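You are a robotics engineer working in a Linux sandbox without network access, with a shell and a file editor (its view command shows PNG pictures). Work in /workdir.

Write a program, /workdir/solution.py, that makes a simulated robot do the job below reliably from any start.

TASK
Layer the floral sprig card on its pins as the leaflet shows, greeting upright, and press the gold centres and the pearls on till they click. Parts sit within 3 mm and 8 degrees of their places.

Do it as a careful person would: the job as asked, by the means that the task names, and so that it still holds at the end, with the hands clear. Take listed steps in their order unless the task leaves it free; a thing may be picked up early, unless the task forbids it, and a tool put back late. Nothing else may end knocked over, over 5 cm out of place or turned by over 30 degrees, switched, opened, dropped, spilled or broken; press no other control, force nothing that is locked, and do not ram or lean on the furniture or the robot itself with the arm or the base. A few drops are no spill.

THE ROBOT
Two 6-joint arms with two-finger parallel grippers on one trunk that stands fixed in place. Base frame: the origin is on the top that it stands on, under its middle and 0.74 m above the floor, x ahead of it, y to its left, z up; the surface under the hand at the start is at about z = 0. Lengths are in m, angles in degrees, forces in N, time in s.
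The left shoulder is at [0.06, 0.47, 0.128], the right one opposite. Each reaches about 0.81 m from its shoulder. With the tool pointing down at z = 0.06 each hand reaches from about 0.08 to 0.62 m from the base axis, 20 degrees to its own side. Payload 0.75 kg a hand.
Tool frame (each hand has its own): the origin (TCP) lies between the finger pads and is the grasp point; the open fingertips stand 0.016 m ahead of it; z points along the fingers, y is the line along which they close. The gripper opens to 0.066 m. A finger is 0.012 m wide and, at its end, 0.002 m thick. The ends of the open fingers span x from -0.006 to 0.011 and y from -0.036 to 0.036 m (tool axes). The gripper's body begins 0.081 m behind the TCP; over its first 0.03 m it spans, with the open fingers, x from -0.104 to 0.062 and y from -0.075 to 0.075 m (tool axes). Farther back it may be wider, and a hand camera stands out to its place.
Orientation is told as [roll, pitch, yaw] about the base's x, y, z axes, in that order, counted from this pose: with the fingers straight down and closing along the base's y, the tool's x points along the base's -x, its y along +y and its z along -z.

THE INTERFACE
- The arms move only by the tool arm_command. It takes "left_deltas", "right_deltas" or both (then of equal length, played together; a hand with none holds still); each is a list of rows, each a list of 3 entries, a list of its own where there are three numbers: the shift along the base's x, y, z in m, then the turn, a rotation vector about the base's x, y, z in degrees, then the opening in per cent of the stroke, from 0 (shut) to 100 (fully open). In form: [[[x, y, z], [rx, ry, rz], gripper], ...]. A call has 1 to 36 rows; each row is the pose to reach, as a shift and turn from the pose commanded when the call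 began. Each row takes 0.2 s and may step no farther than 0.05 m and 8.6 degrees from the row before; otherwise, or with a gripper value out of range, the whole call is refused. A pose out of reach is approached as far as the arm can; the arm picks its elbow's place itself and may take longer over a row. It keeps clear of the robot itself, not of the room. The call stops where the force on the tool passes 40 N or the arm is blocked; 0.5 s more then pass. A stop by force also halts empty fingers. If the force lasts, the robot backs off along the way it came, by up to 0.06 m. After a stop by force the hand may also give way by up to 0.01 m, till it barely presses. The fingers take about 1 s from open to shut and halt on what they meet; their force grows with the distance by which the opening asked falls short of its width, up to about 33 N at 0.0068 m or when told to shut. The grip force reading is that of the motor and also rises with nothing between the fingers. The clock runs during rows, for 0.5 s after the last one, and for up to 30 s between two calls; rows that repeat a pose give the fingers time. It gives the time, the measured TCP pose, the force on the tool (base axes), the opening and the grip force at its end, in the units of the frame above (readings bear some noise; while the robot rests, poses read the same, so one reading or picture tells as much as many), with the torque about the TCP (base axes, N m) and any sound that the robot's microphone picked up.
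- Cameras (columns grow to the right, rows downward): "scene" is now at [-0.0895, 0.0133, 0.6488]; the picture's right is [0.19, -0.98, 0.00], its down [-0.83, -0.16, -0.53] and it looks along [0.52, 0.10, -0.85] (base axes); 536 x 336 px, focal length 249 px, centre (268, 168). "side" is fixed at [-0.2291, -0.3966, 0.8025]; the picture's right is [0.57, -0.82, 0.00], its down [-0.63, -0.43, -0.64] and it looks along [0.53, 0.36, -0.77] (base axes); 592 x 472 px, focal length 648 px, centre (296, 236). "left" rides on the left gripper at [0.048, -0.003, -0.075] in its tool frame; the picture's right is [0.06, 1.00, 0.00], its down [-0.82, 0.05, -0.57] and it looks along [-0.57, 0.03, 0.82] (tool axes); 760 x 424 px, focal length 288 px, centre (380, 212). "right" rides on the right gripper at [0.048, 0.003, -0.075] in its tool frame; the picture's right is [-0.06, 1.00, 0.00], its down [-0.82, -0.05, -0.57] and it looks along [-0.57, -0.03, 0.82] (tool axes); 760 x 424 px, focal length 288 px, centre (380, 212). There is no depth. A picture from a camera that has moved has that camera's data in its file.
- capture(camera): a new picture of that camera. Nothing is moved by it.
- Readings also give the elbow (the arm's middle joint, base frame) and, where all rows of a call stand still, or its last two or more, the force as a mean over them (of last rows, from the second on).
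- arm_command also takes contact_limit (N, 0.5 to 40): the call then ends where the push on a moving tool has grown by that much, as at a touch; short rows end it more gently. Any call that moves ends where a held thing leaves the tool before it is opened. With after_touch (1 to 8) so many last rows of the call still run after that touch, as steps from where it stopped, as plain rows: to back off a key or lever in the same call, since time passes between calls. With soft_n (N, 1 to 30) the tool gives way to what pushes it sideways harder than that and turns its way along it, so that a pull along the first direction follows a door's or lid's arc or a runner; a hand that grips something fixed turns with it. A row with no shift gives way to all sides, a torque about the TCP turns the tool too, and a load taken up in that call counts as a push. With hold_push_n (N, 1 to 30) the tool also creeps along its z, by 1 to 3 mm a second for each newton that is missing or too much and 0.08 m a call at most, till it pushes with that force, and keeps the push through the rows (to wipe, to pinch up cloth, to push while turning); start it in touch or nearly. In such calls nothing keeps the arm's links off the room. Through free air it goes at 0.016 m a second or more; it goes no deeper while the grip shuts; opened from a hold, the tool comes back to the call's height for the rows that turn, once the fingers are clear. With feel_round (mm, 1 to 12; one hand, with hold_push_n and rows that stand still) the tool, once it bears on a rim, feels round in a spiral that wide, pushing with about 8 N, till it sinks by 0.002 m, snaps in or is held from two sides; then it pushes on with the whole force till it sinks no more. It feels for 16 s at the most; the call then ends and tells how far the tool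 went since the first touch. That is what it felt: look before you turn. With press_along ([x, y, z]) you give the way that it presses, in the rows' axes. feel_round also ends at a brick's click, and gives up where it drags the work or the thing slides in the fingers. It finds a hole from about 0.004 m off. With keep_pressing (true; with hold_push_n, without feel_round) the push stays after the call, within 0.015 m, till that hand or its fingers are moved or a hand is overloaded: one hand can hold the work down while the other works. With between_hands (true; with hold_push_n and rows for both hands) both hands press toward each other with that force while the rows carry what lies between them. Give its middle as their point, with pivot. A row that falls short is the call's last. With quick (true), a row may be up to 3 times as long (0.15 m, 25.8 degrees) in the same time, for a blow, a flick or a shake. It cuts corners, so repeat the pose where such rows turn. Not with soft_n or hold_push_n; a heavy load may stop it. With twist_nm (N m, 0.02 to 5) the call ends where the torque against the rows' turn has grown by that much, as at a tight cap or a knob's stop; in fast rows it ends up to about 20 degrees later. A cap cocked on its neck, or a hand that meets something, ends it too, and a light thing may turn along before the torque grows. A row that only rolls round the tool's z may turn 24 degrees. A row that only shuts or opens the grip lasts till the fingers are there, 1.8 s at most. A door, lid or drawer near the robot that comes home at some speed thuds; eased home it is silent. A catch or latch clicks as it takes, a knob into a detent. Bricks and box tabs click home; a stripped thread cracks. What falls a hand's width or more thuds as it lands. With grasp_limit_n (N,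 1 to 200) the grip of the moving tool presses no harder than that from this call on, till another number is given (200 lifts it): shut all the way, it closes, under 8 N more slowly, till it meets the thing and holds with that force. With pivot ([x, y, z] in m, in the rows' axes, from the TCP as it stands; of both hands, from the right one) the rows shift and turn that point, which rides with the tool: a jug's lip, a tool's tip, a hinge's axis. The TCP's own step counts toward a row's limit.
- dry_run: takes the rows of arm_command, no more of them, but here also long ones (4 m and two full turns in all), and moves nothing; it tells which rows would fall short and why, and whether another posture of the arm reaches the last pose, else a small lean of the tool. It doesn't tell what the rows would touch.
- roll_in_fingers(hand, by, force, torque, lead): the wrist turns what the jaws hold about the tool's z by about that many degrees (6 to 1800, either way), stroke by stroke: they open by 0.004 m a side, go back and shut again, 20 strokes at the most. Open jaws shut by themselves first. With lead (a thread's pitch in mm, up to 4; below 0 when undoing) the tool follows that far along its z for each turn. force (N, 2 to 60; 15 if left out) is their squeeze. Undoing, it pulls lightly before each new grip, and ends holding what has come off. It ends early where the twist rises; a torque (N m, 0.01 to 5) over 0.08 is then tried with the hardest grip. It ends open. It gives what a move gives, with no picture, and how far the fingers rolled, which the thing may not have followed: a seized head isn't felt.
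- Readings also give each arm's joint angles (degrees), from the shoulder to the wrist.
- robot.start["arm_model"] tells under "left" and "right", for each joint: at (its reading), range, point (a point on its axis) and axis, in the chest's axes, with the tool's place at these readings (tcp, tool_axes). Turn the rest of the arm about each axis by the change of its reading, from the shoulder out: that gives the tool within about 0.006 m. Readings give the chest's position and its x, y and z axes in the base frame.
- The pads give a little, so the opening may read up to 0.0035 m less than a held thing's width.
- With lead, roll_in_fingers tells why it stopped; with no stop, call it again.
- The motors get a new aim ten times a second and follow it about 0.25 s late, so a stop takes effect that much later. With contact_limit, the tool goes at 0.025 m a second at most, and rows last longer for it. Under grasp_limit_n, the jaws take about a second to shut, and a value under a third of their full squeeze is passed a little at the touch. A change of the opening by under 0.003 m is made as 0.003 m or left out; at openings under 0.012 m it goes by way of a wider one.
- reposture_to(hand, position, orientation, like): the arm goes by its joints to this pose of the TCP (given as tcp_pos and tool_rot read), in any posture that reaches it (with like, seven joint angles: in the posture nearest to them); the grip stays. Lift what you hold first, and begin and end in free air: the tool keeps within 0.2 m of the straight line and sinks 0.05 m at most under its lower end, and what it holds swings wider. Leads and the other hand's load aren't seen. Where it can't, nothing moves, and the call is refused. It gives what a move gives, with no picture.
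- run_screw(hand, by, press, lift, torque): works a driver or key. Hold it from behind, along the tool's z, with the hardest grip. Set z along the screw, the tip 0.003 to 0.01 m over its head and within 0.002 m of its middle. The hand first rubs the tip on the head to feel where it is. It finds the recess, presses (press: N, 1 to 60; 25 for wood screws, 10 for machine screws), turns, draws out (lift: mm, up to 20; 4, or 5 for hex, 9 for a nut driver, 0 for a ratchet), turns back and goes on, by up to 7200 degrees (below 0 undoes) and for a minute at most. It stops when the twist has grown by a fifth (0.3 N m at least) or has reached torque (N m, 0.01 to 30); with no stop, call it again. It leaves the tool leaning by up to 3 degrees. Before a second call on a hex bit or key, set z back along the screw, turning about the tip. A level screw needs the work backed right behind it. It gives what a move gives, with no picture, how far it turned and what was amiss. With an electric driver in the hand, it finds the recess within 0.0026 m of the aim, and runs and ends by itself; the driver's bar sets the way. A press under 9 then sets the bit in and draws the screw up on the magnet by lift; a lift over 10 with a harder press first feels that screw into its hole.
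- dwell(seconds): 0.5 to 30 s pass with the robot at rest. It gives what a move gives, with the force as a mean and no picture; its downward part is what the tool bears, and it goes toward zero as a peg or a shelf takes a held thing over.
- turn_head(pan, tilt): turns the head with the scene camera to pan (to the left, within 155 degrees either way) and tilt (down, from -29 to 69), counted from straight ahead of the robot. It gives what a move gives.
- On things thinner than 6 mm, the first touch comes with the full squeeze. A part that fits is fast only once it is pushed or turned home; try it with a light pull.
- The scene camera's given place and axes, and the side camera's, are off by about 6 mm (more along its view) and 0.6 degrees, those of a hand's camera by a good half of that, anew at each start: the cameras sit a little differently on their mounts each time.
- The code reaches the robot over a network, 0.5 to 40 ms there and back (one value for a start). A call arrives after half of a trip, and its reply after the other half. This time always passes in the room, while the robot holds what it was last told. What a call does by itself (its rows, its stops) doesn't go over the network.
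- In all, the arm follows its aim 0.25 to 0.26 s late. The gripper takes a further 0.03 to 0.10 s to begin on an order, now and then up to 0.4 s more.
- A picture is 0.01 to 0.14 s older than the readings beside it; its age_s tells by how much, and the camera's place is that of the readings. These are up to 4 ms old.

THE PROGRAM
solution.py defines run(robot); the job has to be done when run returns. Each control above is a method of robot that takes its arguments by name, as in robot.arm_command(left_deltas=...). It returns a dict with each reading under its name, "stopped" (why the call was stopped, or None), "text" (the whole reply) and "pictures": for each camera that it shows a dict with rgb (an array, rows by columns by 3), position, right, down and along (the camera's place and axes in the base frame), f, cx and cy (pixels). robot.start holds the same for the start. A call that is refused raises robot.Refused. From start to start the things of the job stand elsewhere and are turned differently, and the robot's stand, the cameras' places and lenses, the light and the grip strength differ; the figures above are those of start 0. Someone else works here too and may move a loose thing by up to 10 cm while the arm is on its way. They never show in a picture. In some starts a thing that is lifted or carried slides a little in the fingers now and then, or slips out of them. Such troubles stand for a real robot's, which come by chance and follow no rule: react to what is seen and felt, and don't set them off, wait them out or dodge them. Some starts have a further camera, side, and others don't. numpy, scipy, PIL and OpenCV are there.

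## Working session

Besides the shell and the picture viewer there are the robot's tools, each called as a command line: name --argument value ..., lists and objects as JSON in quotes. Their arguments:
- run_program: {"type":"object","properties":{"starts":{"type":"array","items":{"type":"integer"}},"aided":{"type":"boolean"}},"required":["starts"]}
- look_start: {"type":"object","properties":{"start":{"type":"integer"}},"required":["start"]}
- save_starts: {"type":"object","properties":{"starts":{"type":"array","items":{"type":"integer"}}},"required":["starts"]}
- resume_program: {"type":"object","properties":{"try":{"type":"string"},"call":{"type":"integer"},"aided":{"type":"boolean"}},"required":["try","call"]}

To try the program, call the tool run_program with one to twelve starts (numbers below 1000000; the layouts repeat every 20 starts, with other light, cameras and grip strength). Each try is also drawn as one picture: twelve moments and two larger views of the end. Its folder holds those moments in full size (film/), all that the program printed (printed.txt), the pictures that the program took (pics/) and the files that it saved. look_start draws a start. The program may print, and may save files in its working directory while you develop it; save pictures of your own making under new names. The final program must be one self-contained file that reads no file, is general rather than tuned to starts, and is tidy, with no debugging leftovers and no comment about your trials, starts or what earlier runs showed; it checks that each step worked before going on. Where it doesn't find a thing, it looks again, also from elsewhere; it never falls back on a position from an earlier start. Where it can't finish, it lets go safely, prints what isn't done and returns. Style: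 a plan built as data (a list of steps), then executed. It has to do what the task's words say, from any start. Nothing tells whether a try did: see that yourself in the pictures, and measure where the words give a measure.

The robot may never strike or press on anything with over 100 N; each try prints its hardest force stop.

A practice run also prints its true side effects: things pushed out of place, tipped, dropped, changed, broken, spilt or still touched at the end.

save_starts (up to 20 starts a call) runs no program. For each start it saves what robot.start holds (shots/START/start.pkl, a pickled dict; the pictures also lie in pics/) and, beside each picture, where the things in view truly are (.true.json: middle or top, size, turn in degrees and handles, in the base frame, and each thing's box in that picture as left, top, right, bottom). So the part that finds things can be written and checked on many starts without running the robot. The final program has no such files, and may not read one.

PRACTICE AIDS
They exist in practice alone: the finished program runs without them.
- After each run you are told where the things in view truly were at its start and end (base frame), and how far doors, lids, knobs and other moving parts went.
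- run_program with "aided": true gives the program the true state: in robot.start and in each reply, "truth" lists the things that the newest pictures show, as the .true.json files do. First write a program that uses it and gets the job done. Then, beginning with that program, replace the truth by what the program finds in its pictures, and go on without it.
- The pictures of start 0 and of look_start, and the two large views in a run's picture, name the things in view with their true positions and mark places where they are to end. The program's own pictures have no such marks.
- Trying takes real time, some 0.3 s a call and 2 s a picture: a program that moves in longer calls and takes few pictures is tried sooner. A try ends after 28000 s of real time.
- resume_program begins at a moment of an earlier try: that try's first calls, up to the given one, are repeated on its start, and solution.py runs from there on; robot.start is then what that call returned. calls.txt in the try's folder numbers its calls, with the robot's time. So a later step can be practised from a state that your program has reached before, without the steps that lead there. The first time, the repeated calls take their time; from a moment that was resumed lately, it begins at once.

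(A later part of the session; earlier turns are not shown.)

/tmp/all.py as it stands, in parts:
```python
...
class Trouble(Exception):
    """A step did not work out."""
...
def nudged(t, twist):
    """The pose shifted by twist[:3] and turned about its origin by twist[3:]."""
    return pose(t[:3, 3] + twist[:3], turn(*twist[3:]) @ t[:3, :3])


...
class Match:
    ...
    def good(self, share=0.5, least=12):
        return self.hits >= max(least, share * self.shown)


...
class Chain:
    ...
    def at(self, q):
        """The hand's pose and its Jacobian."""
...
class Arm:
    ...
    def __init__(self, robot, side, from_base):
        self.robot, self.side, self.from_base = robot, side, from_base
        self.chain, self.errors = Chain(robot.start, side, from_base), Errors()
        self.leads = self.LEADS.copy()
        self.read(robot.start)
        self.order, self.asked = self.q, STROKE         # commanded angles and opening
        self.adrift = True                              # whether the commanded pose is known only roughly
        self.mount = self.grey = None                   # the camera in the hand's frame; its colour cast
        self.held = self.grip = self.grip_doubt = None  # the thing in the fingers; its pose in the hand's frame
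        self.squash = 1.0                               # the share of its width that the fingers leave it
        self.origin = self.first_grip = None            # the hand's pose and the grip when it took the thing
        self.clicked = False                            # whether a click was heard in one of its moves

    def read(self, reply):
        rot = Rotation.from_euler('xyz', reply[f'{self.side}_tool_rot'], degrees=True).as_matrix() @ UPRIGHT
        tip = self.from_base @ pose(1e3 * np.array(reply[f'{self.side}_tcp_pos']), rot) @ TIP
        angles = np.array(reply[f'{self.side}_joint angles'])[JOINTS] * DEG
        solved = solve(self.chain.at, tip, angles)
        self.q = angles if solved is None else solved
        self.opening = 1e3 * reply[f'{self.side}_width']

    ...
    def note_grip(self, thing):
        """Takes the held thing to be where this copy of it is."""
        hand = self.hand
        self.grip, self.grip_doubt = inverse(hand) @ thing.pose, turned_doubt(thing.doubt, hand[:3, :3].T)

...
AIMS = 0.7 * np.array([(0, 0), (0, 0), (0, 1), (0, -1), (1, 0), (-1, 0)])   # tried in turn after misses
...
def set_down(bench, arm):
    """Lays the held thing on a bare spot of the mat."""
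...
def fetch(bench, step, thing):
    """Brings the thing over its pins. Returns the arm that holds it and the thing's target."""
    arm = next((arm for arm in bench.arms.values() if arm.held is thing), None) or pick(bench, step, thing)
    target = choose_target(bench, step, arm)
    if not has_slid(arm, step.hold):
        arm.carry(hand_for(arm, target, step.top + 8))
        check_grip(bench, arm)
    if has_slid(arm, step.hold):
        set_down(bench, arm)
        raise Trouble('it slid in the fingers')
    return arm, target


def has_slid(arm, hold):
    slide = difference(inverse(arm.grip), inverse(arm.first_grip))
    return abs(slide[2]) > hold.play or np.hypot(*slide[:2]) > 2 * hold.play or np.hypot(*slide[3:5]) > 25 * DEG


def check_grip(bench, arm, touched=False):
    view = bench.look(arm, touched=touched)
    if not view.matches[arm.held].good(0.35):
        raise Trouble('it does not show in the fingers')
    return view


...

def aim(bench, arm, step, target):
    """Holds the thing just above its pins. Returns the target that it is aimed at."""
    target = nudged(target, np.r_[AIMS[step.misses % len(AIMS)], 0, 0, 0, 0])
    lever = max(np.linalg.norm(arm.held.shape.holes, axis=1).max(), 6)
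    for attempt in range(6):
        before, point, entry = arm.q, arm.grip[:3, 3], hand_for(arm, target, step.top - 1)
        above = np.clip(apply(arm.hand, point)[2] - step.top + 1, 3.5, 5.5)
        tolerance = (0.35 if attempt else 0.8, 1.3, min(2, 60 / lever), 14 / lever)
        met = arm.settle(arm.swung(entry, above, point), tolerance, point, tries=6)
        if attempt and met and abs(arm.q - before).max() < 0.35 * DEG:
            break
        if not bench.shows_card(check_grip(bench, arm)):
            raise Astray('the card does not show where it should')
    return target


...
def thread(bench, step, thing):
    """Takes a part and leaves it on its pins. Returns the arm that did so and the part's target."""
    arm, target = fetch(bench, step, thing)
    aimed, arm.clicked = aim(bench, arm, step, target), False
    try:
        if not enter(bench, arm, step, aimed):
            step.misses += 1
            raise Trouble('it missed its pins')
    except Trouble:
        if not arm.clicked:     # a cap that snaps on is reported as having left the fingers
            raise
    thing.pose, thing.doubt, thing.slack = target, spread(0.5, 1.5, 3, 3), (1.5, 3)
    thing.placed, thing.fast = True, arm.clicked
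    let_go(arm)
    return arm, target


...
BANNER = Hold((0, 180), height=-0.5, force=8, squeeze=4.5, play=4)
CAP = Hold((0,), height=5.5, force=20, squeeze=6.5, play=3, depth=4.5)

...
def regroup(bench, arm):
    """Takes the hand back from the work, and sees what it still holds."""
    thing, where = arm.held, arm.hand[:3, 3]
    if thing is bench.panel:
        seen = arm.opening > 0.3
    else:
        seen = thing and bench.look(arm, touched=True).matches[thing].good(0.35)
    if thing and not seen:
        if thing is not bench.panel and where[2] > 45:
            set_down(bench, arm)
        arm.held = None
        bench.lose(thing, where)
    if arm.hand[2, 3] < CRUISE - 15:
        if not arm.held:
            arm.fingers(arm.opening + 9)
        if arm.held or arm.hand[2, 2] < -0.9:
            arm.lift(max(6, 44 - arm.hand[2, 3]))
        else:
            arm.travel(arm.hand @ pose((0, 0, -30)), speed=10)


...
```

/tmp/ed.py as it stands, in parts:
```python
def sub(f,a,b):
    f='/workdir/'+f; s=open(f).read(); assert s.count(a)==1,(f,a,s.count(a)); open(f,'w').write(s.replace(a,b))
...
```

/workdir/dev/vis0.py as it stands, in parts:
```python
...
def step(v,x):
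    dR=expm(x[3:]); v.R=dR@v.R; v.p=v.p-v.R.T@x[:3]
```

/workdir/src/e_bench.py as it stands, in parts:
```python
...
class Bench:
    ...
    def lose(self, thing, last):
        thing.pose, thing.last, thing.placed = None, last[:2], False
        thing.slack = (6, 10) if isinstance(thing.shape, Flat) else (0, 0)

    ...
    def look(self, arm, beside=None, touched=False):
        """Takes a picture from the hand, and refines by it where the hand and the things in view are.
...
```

```bash
cd /workdir; cat src/e_bench.py src/f_panel.py
```

```text
# ---------------------------------------------------------------- keeping track of things

FROM_BASE = pose(rot=turn(z=90 * DEG))
BARE_MAT = np.array([(x, y, MAT_TOP) for x in range(-330, 331, 6) for y in range(-82, 183, 6)
                     if abs(y) > 75 or x > 100 or -135 < x < -100])
# How far a held thing may have moved since the last look, along and about the tool's axes.
CREPT, PUSHED, SLIPPED = (np.diag(np.square(np.multiply(deviations, [1, 1, 1, DEG, DEG, DEG]))) for deviations in (
    (0.15, 0.05, 0.1, 0.5, 0.7, 0.7), (0.7, 0.1, 0.8, 2, 3, 1.5), (1.2, 0.2, 2.5, 4, 10, 8)))


def alike(one, other):
    """Whether one thing's colours could be taken for the other's."""
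    return one.colour == other.colour or {one.colour, other.colour} in ({'gold', 'yellow'}, {'pearl', 'navy'}, {'pearl', 'white'})


class Bench:
    """The arms, the cameras, and what they have shown of the kit."""

    def __init__(self, robot):
        self.robot, self.things = robot, kit()
        self.card, self.mat, self.panel = (self.things[name] for name in ('card', 'mat', 'panel'))
        self.arms = {side: Arm(robot, side, FROM_BASE) for side in ('left', 'right')}
        self.ring = None                # the print on the laid panel
        self.rough = set()              # things that have yet to be seen closely
        self.stands = np.zeros((0, 3))  # points of the places that parts were taken from

    def picture(self, camera):
        return self.robot.capture(camera=camera)['pictures'][camera]

    def parts(self):
        return [thing for thing in self.things.values() if thing not in (self.card, self.mat)]

    def known(self, besides=None):
        """The parts that lie in known places."""
        held = [arm.held for arm in self.arms.values()]
        return [thing for thing in self.parts() if thing.pose is not None and thing not in held and thing is not besides]

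    def floor(self, point):
        """The height of the top under that point."""
        if np.all(abs(point[:2]) < (85, 60)):
            return PANEL_TOP if self.panel.placed else CARD_TOP
        return MAT_TOP * np.all(abs(point[:2] - self.mat.pose[:2, 3]) < (340, 140))

    def take(self, arm, thing):
        """Notes that the thing has left its place in that hand."""
        if thing.rest > MAT_TOP and not any(thing.slack):
            post = apply(thing.pose, at_height(circle(7, np.arange(12) * np.pi / 6), 0))
            self.stands = np.vstack([self.stands, post if len(thing.shape.holes) == 1 else thing.footprint()])
        arm.held, arm.first_grip, thing.placed = thing, arm.grip, False

    def lose(self, thing, last):
        thing.pose, thing.last, thing.placed = None, last[:2], False
        thing.slack = (6, 10) if isinstance(thing.shape, Flat) else (0, 0)

    @staticmethod
    def park(arm):
        """Takes the hand up and aside, out of the head's view and the other hand's way."""
        hand, shoulder = arm.hand, arm.chain.points[0]
        aside = down((0.85 * shoulder[0] + 0.15 * arm.from_base[0, 3], shoulder[1] + 290, 170), -90 * DEG)
        if np.linalg.norm((aside - hand)[:3, 3]) > 30:
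            arm.travel(*[raised(hand, 45)] * int(hand[2, 3] < 70 and arm.posture(raised(hand, 45)) is not None), aside)
        arm.anchor()

    def make_way(self, arm):
        for other in self.arms.values():
            if other is not arm and abs(other.hand[0, 3]) < 330:
                self.park(other)

    def get_ready(self):
        """Finds the card and the kit, and learns where the hands truly are."""
        for arm in self.arms.values():
            self.park(arm)
        self.survey(*self.find_card())
        for arm in self.arms.values():
            self.find_fingers(arm)
            self.take_bearings(arm)
            self.tour(arm)

    def find_card(self):
        """Makes the card's frame that of the arms. Returns the head's picture and its camera's pose."""
        for pan, tilt_down in ((0, 60), (20, 55), (-20, 55), (0, 45)):
            self.robot.turn_head(pan=pan, tilt=tilt_down)
            picture = self.picture('scene')
            view = View(picture, grey_of(picture['rgb']), FROM_BASE @ camera_pose(picture))
            score, where = spot(view, self.card, np.array([0, 300]), (350, 250), CARD_TOP)
            if score > 0.5:
                from_base = inverse(raised(where, -CARD_TOP)) @ FROM_BASE
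                for side, old in list(self.arms.items()):
                    arm = self.arms[side] = Arm(self.robot, side, from_base)
                    arm.q, arm.order = old.q, old.order
                self.card.pose, self.card.doubt = pose((0, 0, CARD_TOP)), spread(0, 0, 0, 0)
                self.mat.pose, self.mat.doubt = pose((0, 50, 0)), spread(10, 0, 0, 2)
                return picture, from_base @ camera_pose(picture)
        raise Trouble('the card was not found')

    def survey(self, picture, camera):
        """Seeks the cut-outs in the head's picture, in which the caps are too small to tell."""
        view = View(picture, grey_of(picture['rgb']), camera)
        align(view, [self.card, self.mat], spread(15, 5, 0.6, 3), np.zeros(3), reaches_for(14))
        self.mat.doubt = spread(2, 0, 0, 0.4)
        on_mat = np.zeros_like(view.free)
        fill(on_mat, view.cover(self.mat.shape, self.mat.pose))
        fill(on_mat, view.cover(rectangle(100, 75, 0, 0), self.card.pose), 0)
        view.free *= on_mat
        for thing in self.parts():
            if isinstance(thing.shape, Flat):
                score, where = spot(view, thing, self.mat.pose[:3, 3], (330, 135), thing.rest, self.known())
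                if score > 0.1:
                    thing.pose, thing.doubt = where, spread(4, 0, 0, 5)
                    self.rough.add(thing)

    def find_fingers(self, arm):
        """Learns how the camera sits on the hand from the outline of the open fingers."""
        self.make_way(arm)
        for x, y in ((120, 60), (200, 40), (0, 20)):
            arm.travel(down((x * np.sign(arm.chain.points[0, 0]), y, 150), -90 * DEG), opening=STROKE)
            picture = self.picture(arm.side)
            arm.grey = grey_of(picture['rgb'])
            view = View(picture, arm.grey, inverse(arm.chain.at(arm.q)[0]) @ arm.from_base @ camera_pose(picture))
            fingers = Thing('fingers', 'dark', Fingers(arm.opening), 0, np.eye(4), spread(0, 0, 0, 0))
            if align(view, [fingers], spread(4, 4, 0.35, 0.35), view.camera[:3, 3], reaches_for(40))[2][fingers].good(0.7):
                arm.mount = view.camera
                return
        raise Trouble(f'the {arm.side} camera does not show its fingers')

    def take_bearings(self, arm):
        """Learns anew where the hand truly is, by looking at the card from two sides."""
        self.make_way(arm)
        arm.errors, side = Errors(), np.sign(arm.chain.points[0, 0])
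        for x, y, z, yaw in ((20, -10, 90, 20), (60, 0, 62, 90)):
            arm.carry(down((side * x, y, z), (side * yaw - 90) * DEG))
            self.look(arm)

    def tour(self, arm):
        """Looks at the arm's half of the mat."""
        side = np.sign(arm.chain.points[0, 0])
        for x, y, z, yaw in ((170, 40, 75, 70), (150, 135, 125, 0)):
            arm.travel(down((side * x, y, z), (side * yaw - 90) * DEG))
            view = self.look(arm)
        for thing in self.parts():
            if thing.pose is None:
                self.discover(view, thing, arm.hand[:3, 3], (220, 62))

    def discover(self, view, thing, middle, radius):
        """Seeks a thing whose place is unknown in a picture from a hand. Returns whether it was found."""
        others = [other for other in self.known() if alike(thing, other)]
        for height in dict.fromkeys((thing.rest, MAT_TOP)):
            score, thing.pose = spot(view, thing, middle, radius, height, others)
            if score > 0.25 and self.examine(view, thing, 8):
                self.rough.add(thing)
                return True
        thing.pose = None
        return False

    def search(self, thing):
        """Goes over the mat with the hands' cameras, from where the thing last was. Returns whether it was found."""
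        stations = sorted(product((-170, 170), (135, 45, -45)), key=lambda station: np.hypot(*np.subtract(thing.last, station)))
        for x, y in [np.clip(thing.last, (-300, -45), (300, 135)), *stations]:
            arm, goal = self.arms['left' if x < 0 else 'right'], down((x, y, 130), np.sign(60.5 - y) * 90 * DEG)
            if arm.posture(goal) is not None:
                self.make_way(arm)
                arm.carry(goal, STROKE)
                if self.discover(self.look(arm), thing, np.array([x, y]), (220, min(110, 200 - y))):
                    return True
        return False

    def look(self, arm, beside=None, touched=False):
        """Takes a picture from the hand, and refines by it where the hand and the things in view are.

        That includes what the hand holds, or what the arm beside it holds; this may have touched something.
        """
        view = View(self.picture(arm.side), arm.grey, arm.hand @ arm.mount)
        view.hide_fingers(arm.hand, arm.opening)
        arm.grey = arm.grey + view.balance(BARE_MAT)
        if arm.held:
            doubts = (turned_doubt(doubt, arm.hand[:3, :3]) for doubt in (PUSHED if touched else CREPT, SLIPPED))
            self.see_grip(arm, view, *doubts)
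        self.see_marks(arm, view.without([other.carried() for other in (arm, beside) if other and other.held]))
        view.camera = arm.hand @ arm.mount
        if beside:
            self.see_grip(beside, view, spread(1, 1, 1, 0.7), spread(8, 8, 3, 4))
        rest = view.without([other.carried() for other in (arm, beside) if other and other.held])
        for thing in self.known():
            if thing in self.rough and rest.share(thing) > 0.9 and view.distance(thing) < min(220, 1.5 * view.eye(thing.pose)[2]):
                self.examine(rest, thing, 12)
        return view

    def see_marks(self, arm, view):
        """Learns the hand's true pose from the things that are well known and show where they should."""
        hand, doubt = arm.hand, arm.doubt()
        unsure = np.sqrt(np.diag(doubt)) * view.focal
        reaches = reaches_for(4 * (unsure[:3].max() / (hand[2, 3] + 80) + unsure[3:].max()))
        fixed = [self.card, self.mat]
        marks = [self.ring if thing is self.panel and thing.placed else thing for thing in fixed + self.known()]
        marks = [thing for thing in marks if thing and thing not in self.rough and view.share(thing) > 0]
        amiss = []
        while marks:
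            trials = [replace(t, doubt=t.doubt + spread(0.06, 0, 0, 0.1) * (t not in fixed)) for t in marks]
            twist, left, matches = align(view, trials, doubt, hand[:3, 3], reaches)
            view.matches.update(zip(marks, matches.values()))
            poor = [t for t in marks if view.matches[t].shown > 20 and not view.matches[t].good(0.3, 0)]
            if not poor:
                for thing, trial in zip(marks, trials):
                    thing.pose, thing.doubt = trial.pose, trial.doubt
                if sum(match.hits for match in matches.values()) > 80:
                    self.rough.update(thing for thing in amiss if thing not in fixed and not thing.placed)
                return arm.learn(nudged(hand, twist), twist, doubt, left)
            view.camera, amiss = hand @ arm.mount, amiss + poor
            marks = [thing for thing in marks if thing not in poor]

    def shows_card(self, view):
        """Whether the card, or what lies on it, was seen where it should be."""
        marks = [match for thing, match in view.matches.items() if thing is self.card or thing.placed]
        return sum(match.hits for match in marks if match.good(0.3, 0)) > 40

    def examine(self, view, thing, radius):
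        """Seeks the thing near its last place in a picture from a hand. Returns whether it is there."""
        others = [other for other in self.known(thing) if other not in self.rough]
        clear = view.without([other for other in others if other.summit > thing.summit + 1])
        period, yaw = thing.shape.period, heading(thing.pose)
        starts = [thing.pose]
        if not thing.placed:
            others = [other for other in others if alike(thing, other)]
            score, where = spot(clear, thing, thing.pose[:3, 3], radius, thing.pose[2, 3], others, yaw, radius / 16)
            starts += [where] * int(score > 0.15)
        elif len(thing.shape.holes) == 1:
            starts += [thing.pose @ pose(rot=turn(z=angle)) for angle in np.arange(8 * DEG, period - 4 * DEG, 8 * DEG)]
        best, match = None, Match()
        for slack, start in product(dict.fromkeys([thing.slack if thing.placed else (0, 0), thing.slack]), starts):
            trial = replace(thing, pose=start, doubt=spread(1.5, *slack, 5 * (period > 1)))
            found = fit(clear, trial, 7)
            if found.good(0.45) and found.hits > 1.1 * match.hits:
                best, match = trial, found
            if match.good(0.75):
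                break
        view.matches[thing] = match
        if best is None:
            return False
        thing.pose, thing.doubt = best.pose, best.doubt + spread(0.3, 0, 0, 0.3)
        self.rough.discard(thing)
        return True

    @staticmethod
    def see_grip(arm, view, creep, slip):
        """Refines the pose of the held thing, which has crept a little in the fingers or has slipped."""
        best = None
        for doubt, pixels in ((creep, 5), (slip, 20)):
            trial = arm.carried()
            trial.doubt += doubt
            match = fit(view, trial, pixels)
            if best is None or match.hits > 1.15 * view.matches[arm.held].hits + 3:
                best, view.matches[arm.held] = trial, match
        arm.note_grip(best)


# ---------------------------------------------------------------- the panel

HALF_PANEL = 82.3
WATCH = down((-45, -12, 125), -90 * DEG)


def under_edge(frame, edge, slope, opening):
    """The right hand, sloping down to the left, with an edge (x, z in the frame) on its lower finger."""
    slope = slope * DEG
    x, z = edge - 13 * np.array([np.cos(slope), np.sin(slope)]) + opening / 2 * np.array([-np.sin(slope), np.cos(slope)])
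    return frame @ pose((x, 0, z), turn(y=np.pi / 2 - slope)) @ down((0, 0, 0), -90 * DEG)


def take_panel(bench, panel):
    """Lifts the panel's right edge with one finger until the fingers can shut on its faces."""
    arm, helper = bench.arms['right'], bench.arms['left']
    bench.make_way(helper)
    helper.carry(down(panel.pose[:3, 3] + [30, -10, 90], -90 * DEG))
    find_again(bench, helper, panel)
    bench.park(helper)

    def hand(out, up, slope, opening):
        edge = apply(panel.pose, (HALF_PANEL, 0, 0))
        return under_edge(pose(edge, turn(z=heading(panel.pose))), np.array([out, up]), slope, opening)

    arm.travel(hand(60, 60, 50, 40), opening=40)
    bench.look(arm)
    arm.travel(hand(20, 25, 50, 40), speed=25)
    bench.look(arm)
    arm.travel(hand(17, 7, 50, 40))
    if not bench.look(arm).matches[panel].good(0.3):
        raise Trouble('it is not where it was')
    arm.settle(hand(15, 1.5, 50, 40), (2.5, 1, 2, 3), stride=4, shake=False)
    arm.follow([hand(out, 1.5, 50, 40) for out in np.linspace(13, 0, 6)])
    begin = min(2 * HALF_PANEL * panel.pose[2, 0], 50)
    heights, shares = np.linspace(begin + 3, 56, 24), np.linspace(0, 1, 24)
    slopes, openings = 50 - 26 * shares, 40 - 24 * shares
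    inward = 14 * (heights ** 2 - begin ** 2) / 57 ** 2
    arm.follow([hand(-i, h - begin, s, w) for i, h, s, w in zip(inward, heights, slopes, openings)], openings)
    openings = np.linspace(14, 2, 7)
    arm.follow([hand(-inward[-1], 56 - begin, 24, w) for w in openings], openings)
    arm.squeeze(20)
    if not 0.3 < arm.opening < 4:
        raise Trouble('the fingers missed it')
    flat = inverse(under_edge(np.eye(4), np.array([HALF_PANEL, 0]), 0, 2))
    arm.grip, arm.grip_doubt, arm.squash, arm.origin, bench.ring = flat, spread(3, 3, 2, 2), 1.0, arm.hand, None
    bench.take(arm, panel)
    arm.travel(raised(arm.hand, 45), speed=15)


def thread_panel(bench, panel):
    """Sets the sloping panel on its first pin, while the left hand's camera watches."""
    arm, helper = bench.arms['right'], bench.arms['left']
    *pin, top = PINS['pink']

    def goal(height):
        return pose((*pin, height), turn(y=-20.5 * DEG)) @ pose(-panel.shape.holes[0]) @ inverse(arm.grip)

    def hole():
        return apply(arm.grip, panel.shape.holes[0])

    def check(depth=-np.inf):
        if not bench.look(helper, arm).matches[panel].good():
            raise Trouble('it does not show in the fingers')
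        x, y, z = apply(arm.hand, hole()) - PINS['pink']
        if depth > 0 and (np.hypot(x, y) > 2 or z > -depth):
            raise Trouble('it missed its pin')

    arm.travel(goal(top + 38), goal(top + 20), speed=15)
    helper.travel(WATCH)
    for height, tolerance in ((10, (1.5, 2, 1.5, 0.8)), (3, (0.7, 1, 1.5, 0.6)), (3, (0.6, 1, 1.5, 0.6))):
        check()
        arm.settle(arm.swung(goal(top - 1), height + 1, hole()), tolerance, hole())
    check()
    arm.swing(top - 4 - apply(arm.hand, hole())[2], hole())
    check()
    arm.settle(goal(29), (1.5, 1, 2, 1), hole(), stride=3, tries=4, shake=False)
    check(depth=3.5)


def lower_panel(bench):
    """Lets the panel's right edge down on the lower finger, and draws the finger out."""
    arm = bench.arms['right']
    arm.held = None
    angles = np.linspace(20.5, 5, 26)
    edges = [(PINS['pink'][0] - 39.3 * np.cos(a) + 2 * HALF_PANEL * np.cos(a), CARD_TOP + 2 * HALF_PANEL * np.sin(a)) for a in angles * DEG]
    slopes, openings = np.interp(angles, (5, 20.5), (50, 20.5)), np.interp(angles, (5, 19, 20.5), (40, 14, 8))
    arm.follow([under_edge(np.eye(4), np.array(e), s, w) for e, s, w in zip(edges, slopes, openings)], openings)
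    arm.follow([under_edge(np.eye(4), np.add(edges[-1], (out, 0)), 50, 40) for out in np.linspace(2, 20, 10)])
    arm.travel(raised(arm.hand, 50), speed=15)


def lay_panel(bench, step, panel):
    arm, helper = bench.arms['right'], bench.arms['left']
    if arm.held is not panel:
        take_panel(bench, panel)
    thread_panel(bench, panel)
    panel.pose, panel.slack, panel.placed = step.target(panel), (2, 2), True
    bench.rough.add(panel)
    lower_panel(bench)
    bench.park(arm)
    helper.travel(down((0, -5, 75), -90 * DEG))
    bench.ring = printed_ring(verify(bench, helper, panel, step.target(panel)))
```

```bash
cd /workdir; cat dev/harness.py dev/all.py dev/build.sh dev/sm.sh dev/show.py; ls runs | tail -30
```

```text
# ---- dev harness
import pickle, time, os
np.set_printoptions(precision=2, suppress=True, linewidth=220, legacy='1.25')
VERBOSE = True
class Rec:
    def __init__(s, robot): s.r = robot; s.start = robot.start; s.Refused = robot.Refused; s.n = 0; s.npic = 0; s.looks = []; s.truth = None; s.moves = []; s.wr = []
    def __getattr__(s, k):
        if k.startswith('__'): raise AttributeError(k)
        f = getattr(s.r, k)
        def g(**kw):
            out = f(**kw); s.n += 1
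            if k == 'capture': s.pic = out['pictures'][kw['camera']]; s.truth = out.get('truth'); s.npic += 1
            else:
                s.last = out
                extra = [l for l in out['text'].split('\n') if not l.startswith(('left_', 'right_', 'chest', 'head', 'clock', 'stops so far', 'right joints', 'left joints'))]
                if extra: print('   call', s.n, extra)
            return out
        return g
def ringdump(b): return b.ring and ((b.ring.shape.points, b.ring.shape.ways), b.ring.pose, b.ring.doubt)
_look = Bench.look
def look(b, arm, *a, **k):
    r = b.robot
    st = dict(side=arm.side, hand=arm.hand, doubt=arm.doubt(), mount=arm.mount, grey=arm.grey, opening=arm.opening, held=arm.held and arm.held.name, squash=arm.squash, grip=arm.grip, grip_doubt=arm.grip_doubt,
              things={n: (t.pose, t.doubt, t.placed, t.slack) for n, t in b.things.items()}, rough=[t.name for t in b.rough], q=arm.q, other={s: (o.hand, o.held and o.held.name, o.grip, o.opening) for s, o in b.arms.items()})
    st['ring'] = ringdump(b)
    v = _look(b, arm, *a, **k)
    st.update(call=r.n, pic={**r.pic, 'rgb': cv2.imencode('.png', r.pic['rgb'])[1]}, truth=r.truth, after=arm.hand, grip_after=arm.grip, things_after={n: t.pose for n, t in b.things.items()}); r.looks.append(st)
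    e = difference(arm.hand, st['hand']); st['other_after'] = {s: (o.hand, o.held and o.held.name, o.grip, o.opening) for s, o in b.arms.items()}; h = a[0] if a else arm
    if VERBOSE: print(f'  look {len(r.looks)-1} call {r.n} {arm.side[0]} at', arm.hand[:3, 3].round(), 'innov', e[:3], 'hits', sum(m.hits for m in v.matches.values()), '/', sum(m.shown for m in v.matches.values()),
        *(('grip', h.grip[:3, 3], 'is', (h.hand @ h.grip)[:3, 3], Rotation.from_matrix((h.hand @ h.grip)[:3, :3]).as_euler('xyz', degrees=True).round(1), v.matches[h.held].hits, v.matches[h.held].shown) if h.held and h.held in v.matches else ()))
    return v
Bench.look = look
_read = Arm.read
def read(a, reply):
    _read(a, reply); a.pinch = reply[f'{a.side}_finger_force']; a.force = a.from_base[:3, :3] @ reply[f'{a.side}_contact_force']
Arm.read = read
_send = Arm.send
def send(a, orders, *x, **k):
    q0 = a.q; o0 = a.order; out = _send(a, orders, *x, **k)
    a.robot.moves.append((a.robot.n, a.side, len(orders), q0, o0, a.q, a.order, a.leads.mean(0), a.hand, a.force, a.opening)); return out
Arm.send = send
_settle = Arm.settle
def settle(a, goal, tol, *x, **k):
    n = len(a.robot.moves); pt = np.array(k.get('point', x[0] if x else (0, 0, 0)), float); e0 = apply(goal, pt) - apply(a.hand, pt); ok = _settle(a, goal, tol, *x, **k)
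    E = np.array([e0] + [apply(goal, pt) - apply(m[8], pt) for m in a.robot.moves[n:]])
    if VERBOSE: print('  settle', ok, 'xy', np.hypot(E[:, 0], E[:, 1]).round(1), 'z', E[:, 2].round(1), 'rot', (difference(goal, a.hand)[3:] / DEG).round(1), 'F', a.force.round())
    return ok
Arm.settle = settle
STATE = dict(k=0, step=None, b=None)
def checkpoint(b):
    r = b.robot; st = STATE['step']
    open(f'ck_{r.n}.pkl', 'wb').write(pickle.dumps(dict(dump(b), k=STATE['k'], thing=st and st.thing and st.thing.name, misses=st and st.misses, base=getattr(b, 'true_base', None))))
    print('CHECKPOINT', r.n, 'step', STATE['k'], 'clock', r.last.get('clock'))
def dump(b):
    return dict(ring=ringdump(b), bench={k: v for k, v in vars(b).items() if isinstance(v, (np.ndarray, int, float, str))}, things={n: {k: v for k, v in vars(t).items() if k != 'shape'} for n, t in b.things.items()}, rough=[t.name for t in b.rough],
        arms={s: {**{k: v for k, v in vars(a).items() if k not in ('robot', 'chain', 'errors', 'held')}, 'held': a.held and a.held.name, 'errors': vars(a.errors), 'chain': vars(a.chain)} for s, a in b.arms.items()})
def restore(r, path):
    d = pickle.load(open(path, 'rb')); b = Bench.__new__(Bench); vars(b).update(d['bench']); b.robot = r; b.things = kit(); b.card, b.mat, b.panel = b.things['card'], b.things['mat'], b.things['panel']
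    for n, t in d['things'].items():
        if n in b.things: vars(b.things[n]).update({k: v for k, v in t.items() if k not in ('name', 'colour', 'rest')})
    b.ring = d.get('ring') and Thing('ring', 'ink', Ink(*d['ring'][0]), PANEL_TOP, *d['ring'][1:], placed=True)
    b.rough = {b.things[n] for n in d['rough']}; b.arms = {}
    for s, x in d['arms'].items():
        a = b.arms[s] = Arm.__new__(Arm); a.adrift = True; vars(a).update(x); a.robot = r; a.held = x['held'] and b.things[x['held']]
        a.errors = Errors(); vars(a.errors).update(x['errors']); a.chain = Chain.__new__(Chain); vars(a.chain).update(x['chain'])
    return b, d
def tr(b, name):
    r = b.robot; out = []
    if getattr(b, 'true_base', None) is None: return out
    name = {'leaves': 'leaf', 'centre': 'gold'}.get(name, name)
    for t in r.truth or []:
        if name in t['name']: out.append((apply(b.true_base, 1e3 * np.array(t['centre'])).round(1).tolist(), round(t['yaw'] + 90, 1), t['tilt'], t['foot_top_z']))
    return out
_carry_out = carry_out
def carry_out(b, step):
    STATE.update(step=step, b=b); r = b.robot
    if getattr(b, 'true_base', None) is None and r.start.get('truth') and STATE['k'] == 0:
        p = [t for t in r.start['truth'] if t['name'] == 'inked panel'][0]['centre']; b.true_base = pose((1e3*p[1]-230, -(1e3*p[0]+10), 0), turn(z=90*DEG))
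    if STATE['k'] == 0: print('map', {n: None if t.pose is None else t.pose[:2, 3].round().tolist() for n, t in b.things.items()}, 'rough', [t.name for t in b.rough])
    checkpoint(b); _carry_out(b, step); t = step.thing
    print('PLACED', t.name, (difference(t.pose, step.target(t))[:3]).round(1), round(wrapped(heading(t.pose) - step.angle * DEG, t.shape.period) / DEG, 1), 'truth', tr(b, step.part)); STATE['k'] += 1; STATE['step'] = None
_regroup = regroup
def regroup(b, arm):
    if arm.side == 'left': print('  TROUBLE truth', tr(b, STATE['step'].part)); checkpoint(b)
    _regroup(b, arm)
    if arm.side == 'right': checkpoint(b)
_choose_grasp = choose_grasp
def choose_grasp(b, s, t):
    out = _choose_grasp(b, s, t); print(' grasp', t.name, out[0].side, 'at', t.pose[:3, 3].round(1), 'yaw', round(heading(t.pose @ out[1] @ pose(rot=np.diag([1, -1, -1]))) / DEG), 'lean', round(180 - tilt(out[1]) / DEG), 'width', round(out[2], 1)); return out
_squeeze = Arm.squeeze
def squeeze(a, *x): _squeeze(a, *x); print('  squeezed', x, 'opening', round(a.opening, 1), 'pinch', a.pinch)
Arm.squeeze = squeeze
_push = Arm.push
def push(a, start, force):
    try: _push(a, start, force)
    finally: print('  push', force, a.hand[:3, 3], (difference(a.hand, a.truly(start)[0])[3:] / DEG).round(1), a.force, a.clicked)
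Arm.push = push
_examine = Bench.examine
def examine(b, v, t, radius):
    p = t.pose; ok = _examine(b, v, t, radius)
    print('   examine', t.name, ok, v.matches[t].hits, v.matches[t].shown, 'moved', (t.pose - p)[:3, 3].round(1), 'to', t.pose[:3, 3].round(1), Rotation.from_matrix(t.pose[:3, :3]).as_euler('xyz', degrees=True).round(1)); return ok
Bench.examine = examine
real_run = run
def resume(r, run_name, call):
    b, d = restore(r, f'/workdir/runs/{run_name}/ck_{call}.pkl'); r.n = call; r.last = r.start; STATE['k'] = d['k']
    steps = [replace(s) for s in PLAN[d['k']:]]; steps[0].thing = d['thing'] and b.things[d['thing']]; steps[0].misses = d.get('misses') or 0; STATE['step'] = steps[0]
    return b, steps
def go_on(b, steps):
    try:
        for s in steps: carry_out(b, s)
    finally: leave(b)
def run(robot):
    r = Rec(robot); t0 = time.time()
    try: main(r)
    except Exception:
        import traceback; print(traceback.format_exc()[-1500:])
    finally:
        pickle.dump((r.looks, r.moves), open('data.pkl', 'wb')); print('calls', r.n, 'pics', r.npic, 'real', round(time.time() - t0), 'cpu', round(time.process_time()))
def main(r): real_run(r)
#!/bin/bash
# build.sh [main file]: dev build with the harness; with no argument, the final program
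cd /workdir
if [ -n "$1" ]; then cat src/[a-z]_*.py dev/harness.py dev/$1 > solution.py; else cat src/[a-z]_*.py > solution.py; fi
python3 -m py_compile solution.py
#!/bin/bash
# sm.sh RUN: the troubles of each try
for d in /workdir/runs/$1*; do echo "== $(basename $d)"; grep -nE "^[a-zG][a-z A-Z()]*: |Traceback|Error|   call " $d/printed.txt | grep -vE ": done|heard: snap'\]|held thing" | cut -c1-${2:-150}; done
exec(open('/workdir/dev/lib.py').read())
def mkview(st,after=True):
    pic={**st['pic'],'rgb':cv2.imdecode(st['pic']['rgb'],1)}
    hand=st['after'] if after else st['hand']
    v=View(pic,st['grey'],hand@st['mount']); v.hide_fingers(hand,st['opening'])
    v.balance(BARE_MAT); T=kit()
    for n,t in T.items():
        if n in st['things']:
            t.pose=st['things_after'][n] if after else st['things'][n][0]; t.doubt=st['things'][n][1]; t.placed=st['things'][n][2]
    if st['held']: T[st['held']].pose=hand@(st['grip_after'] if after else st['grip'])
    if st['held']: t=T[st['held']]; t.shape=t.shape.gripped(unit(st['grip_after'][1,:3]*[1,1,0]),st.get('squash',1))
    if st.get('ring'): T['ring']=Thing('ring','ink',Ink(*st['ring'][0]),PANEL_TOP,*st['ring'][1:])
    for side,(h,held,grip,w) in st.get('other_after',{}).items():
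        if side!=st['side'] and held: T[held].pose=h@grip
    return v,T
if __name__=='__main__':
    looks,moves=load(sys.argv[1]); ims=[]
    opts=dict(a.split('=') for a in sys.argv[2:] if '=' in a); z=float(opts.get('z',1)); crop=eval(opts.get('crop','None'))
    for k in [int(a) for a in sys.argv[2:] if '=' not in a]:
        v,T=mkview(looks[k])
        if opts.get('raw'): v.free[:]=1; T={}
        im=draw(v,T.values(),z)
        if not opts.get('raw'):
            for p in PINS.values():
                px=v.project(np.array([p]))[0]
                if abs(px).max()<2000: cv2.circle(im,tuple(np.round(((px+.5)*z-.5)*16).astype(int)),24,(0,0,255),-1,cv2.LINE_AA,4)
        if crop: im=im[int(crop[1]*z):int(crop[3]*z),int(crop[0]*z):int(crop[2]*z)].copy()
        cv2.putText(im,str(k),(5,22),0,.8,(255,0,0),2); ims.append(im)
    sheet(ims,'s',int(opts.get('cols',2)),rot=False)
012_start0
013_start0
014_start0
015_start0
016_start0
017_start0
018_start0
019_start0
020_start0
021_start0
022_start0
023_start0
024_start21
024_start22
024_start25
024_start28
025_start22
025_start25
025_start31
025_start33
026_start22
026_start27
026_start31
026_start33
027_start22
027_start24
027_start27
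027_start29
027_start31
027_start33
```

```bash
cd /workdir; cp -r src /tmp/src_v4; cat /tmp/ed.py; cat > /tmp/e1.py <<'EOF'
exec(open('/tmp/ed.py').read())
sub('g_parts.py', '''def check_grip(bench, arm, touched=False):
    view = bench.look(arm, touched=touched)
    if not view.matches[arm.held].good(0.35):
        raise Trouble('it does not show in the fingers')
    return view
''', '''def still_held(arm, view):
    """Whether the thing shows in the fingers or keeps them apart."""
    return view.matches[arm.held].good(0.35) or arm.opening > arm.asked + 2.5


def check_grip(bench, arm, touched=False):
    view = bench.look(arm, touched=touched)
    if not still_held(arm, view):
        raise Trouble('it is not in the fingers')
    return view
''')
sub('g_parts.py', '''    if has_slid(arm, step.hold):
        set_down(bench, arm)
        raise Trouble('it slid in the fingers')
    return arm, target
''', '''    if has_slid(arm, step.hold) or arm.misses >= 3:
        set_down(bench, arm)
        raise Trouble('it has to be taken anew')
    return arm, target
''')
sub('g_parts.py', '''            step.misses += 1
''', '''            arm.misses += 1
''')
sub('g_parts.py', '''def aim(bench, arm, step, target):
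    """Holds the thing just above its pins. Returns the target that it is aimed at."""
    target = nudged(target, np.r_[AIMS[step.misses % len(AIMS)], 0, 0, 0, 0])
''', '''def aim(bench, arm, step, target):
    """Holds the thing just above its pins. Returns the target that it is aimed at."""
    target = nudged(target, np.r_[AIMS[step.misses % len(AIMS)], 0, 0, 0, 0])
''')
sub('g_parts.py', '''            arm.misses += 1
''', '''            step.misses, arm.misses = step.misses + 1, arm.misses + 1
''')
sub('e_bench.py', '''        arm.held, arm.first_grip, thing.placed = thing, arm.grip, False
''', '''        arm.held, arm.first_grip, arm.misses, thing.placed = thing, arm.grip, 0, False
''')
sub('d_arm.py', '''        self.clicked = False                            # whether a click was heard in one of its moves
''', '''        self.misses = 0                                 # how often it has missed the pins with this grip
        self.clicked = False                            # whether a click was heard in one of its moves
''')
sub('e_bench.py', '''        arm.note_grip(best)
''', '''        if view.matches[arm.held].good(0.3):
            arm.note_grip(best)
''')
sub('h_plan.py', '''    if thing is bench.panel:
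        seen = arm.opening > 0.3
    else:
        seen = thing and bench.look(arm, touched=True).matches[thing].good(0.35)
    if thing and not seen:
        if thing is not bench.panel and where[2] > 45:
            set_down(bench, arm)
        arm.held = None
        bench.lose(thing, where)
''', '''    if thing and not (arm.opening > 0.3 if thing is bench.panel else still_held(arm, bench.look(arm, touched=True))):
        if thing is not bench.panel and where[2] > 45:
            set_down(bench, arm)
        arm.held = None
        bench.lose(thing, where)
''')
sub('h_plan.py', "play=3, depth=4.5)", "play=2, depth=4.5)")
EOF
cd src && python3 /tmp/e1.py; cd ..; dev/build.sh all.py; python3 dev/lint.py; grep -n "squeezed" runs/027_start27/printed.txt | head -30
```

```text
def sub(f,a,b):
    f='/workdir/'+f; s=open(f).read(); assert s.count(a)==1,(f,a,s.count(a)); open(f,'w').write(s.replace(a,b))
def between(f,a,b,new):
    f='/workdir/'+f; s=open(f).read(); assert s.count(a)==1,(f,a,s.count(a)); i=s.index(a); j=s.index(b,i) if b else len(s); open(f,'w').write(s[:i]+new+s[j:])
undefined self in top
unused globals {'tilt'}
unused attrs set()
unknown attrs set()
lines 1755 long []
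36:  squeezed (20,) opening 0.8 pinch 33.3
57:  squeezed (7, 9.664170738907846) opening 14.0 pinch 6.2
78:  squeezed (6, 9.35) opening 13.9 pinch 6.4
102:  squeezed (6, 9.35) opening 14.2 pinch 3.7
123:  squeezed (6, 9.35) opening 14.2 pinch 4.1
145:  squeezed (12, 38.495289073197924) opening 37.8 pinch 0.9
178:  squeezed (12, 32.76805474312101) opening 32.0 pinch 1.8
199:  squeezed (12, 28.2054510462226) opening 30.1 pinch 8.7
222:  squeezed (12, 27.889820408407722) opening 28.6 pinch 5.3
242:  squeezed (12, 23.73445956722316) opening 25.1 pinch 7.2
262:  squeezed (12, 20.36524807437081) opening 22.0 pinch 8.9
283:  squeezed (20, 6.0) opening 12.0 pinch 18.2
319:  squeezed (20, 6.0) opening 12.1 pinch 18.0
346:  squeezed (20, 6.0) opening 12.1 pinch 18.1
380:  squeezed (8, 13.559999999999999) opening 17.4 pinch 8.5
410:  squeezed (20, 5.300000000000001) opening 11.0 pinch 19.7
427:  squeezed (20, 5.300000000000001) opening 10.8 pinch 19.9
458:  squeezed (20, 5.300000000000001) opening 10.9 pinch 19.4
491:  squeezed (20, 5.300000000000001) opening 10.9 pinch 17.1
519:  squeezed (20, 5.300000000000001) opening 11.0 pinch 19.8
553:  squeezed (20, 5.300000000000001) opening 10.8 pinch 19.9
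585:  squeezed (20, 5.300000000000001) opening 11.2 pinch 18.7Traceback (most recent call last):
  File "/tmp/e1.py", line 2, in <module>
    sub('g_parts.py', '''def check_grip(bench, arm, touched=False):
    ~~~^^^^^^^^^^^^^^^^^^^^^^^^^^^^^^^^^^^^^^^^^^^^^^^^^^^^^^^^^^^^
        view = bench.look(arm, touched=touched)
        ^^^^^^^^^^^^^^^^^^^^^^^^^^^^^^^^^^^^^^^
    ...<12 lines>...
        return view
        ^^^^^^^^^^^
    ''')
    ^^^^
  File "<string>", line 2, in sub
FileNotFoundError: [Errno 2] No such file or directory: '/workdir/g_parts.py'
```

```bash
cd /workdir; sed -i "s/^sub('/sub('src\//" /tmp/e1.py; python3 /tmp/e1.py; dev/build.sh all.py; python3 dev/lint.py
```

```text
undefined self in top
unused globals {'tilt'}
unused attrs set()
unknown attrs set()
lines 1758 long []
```

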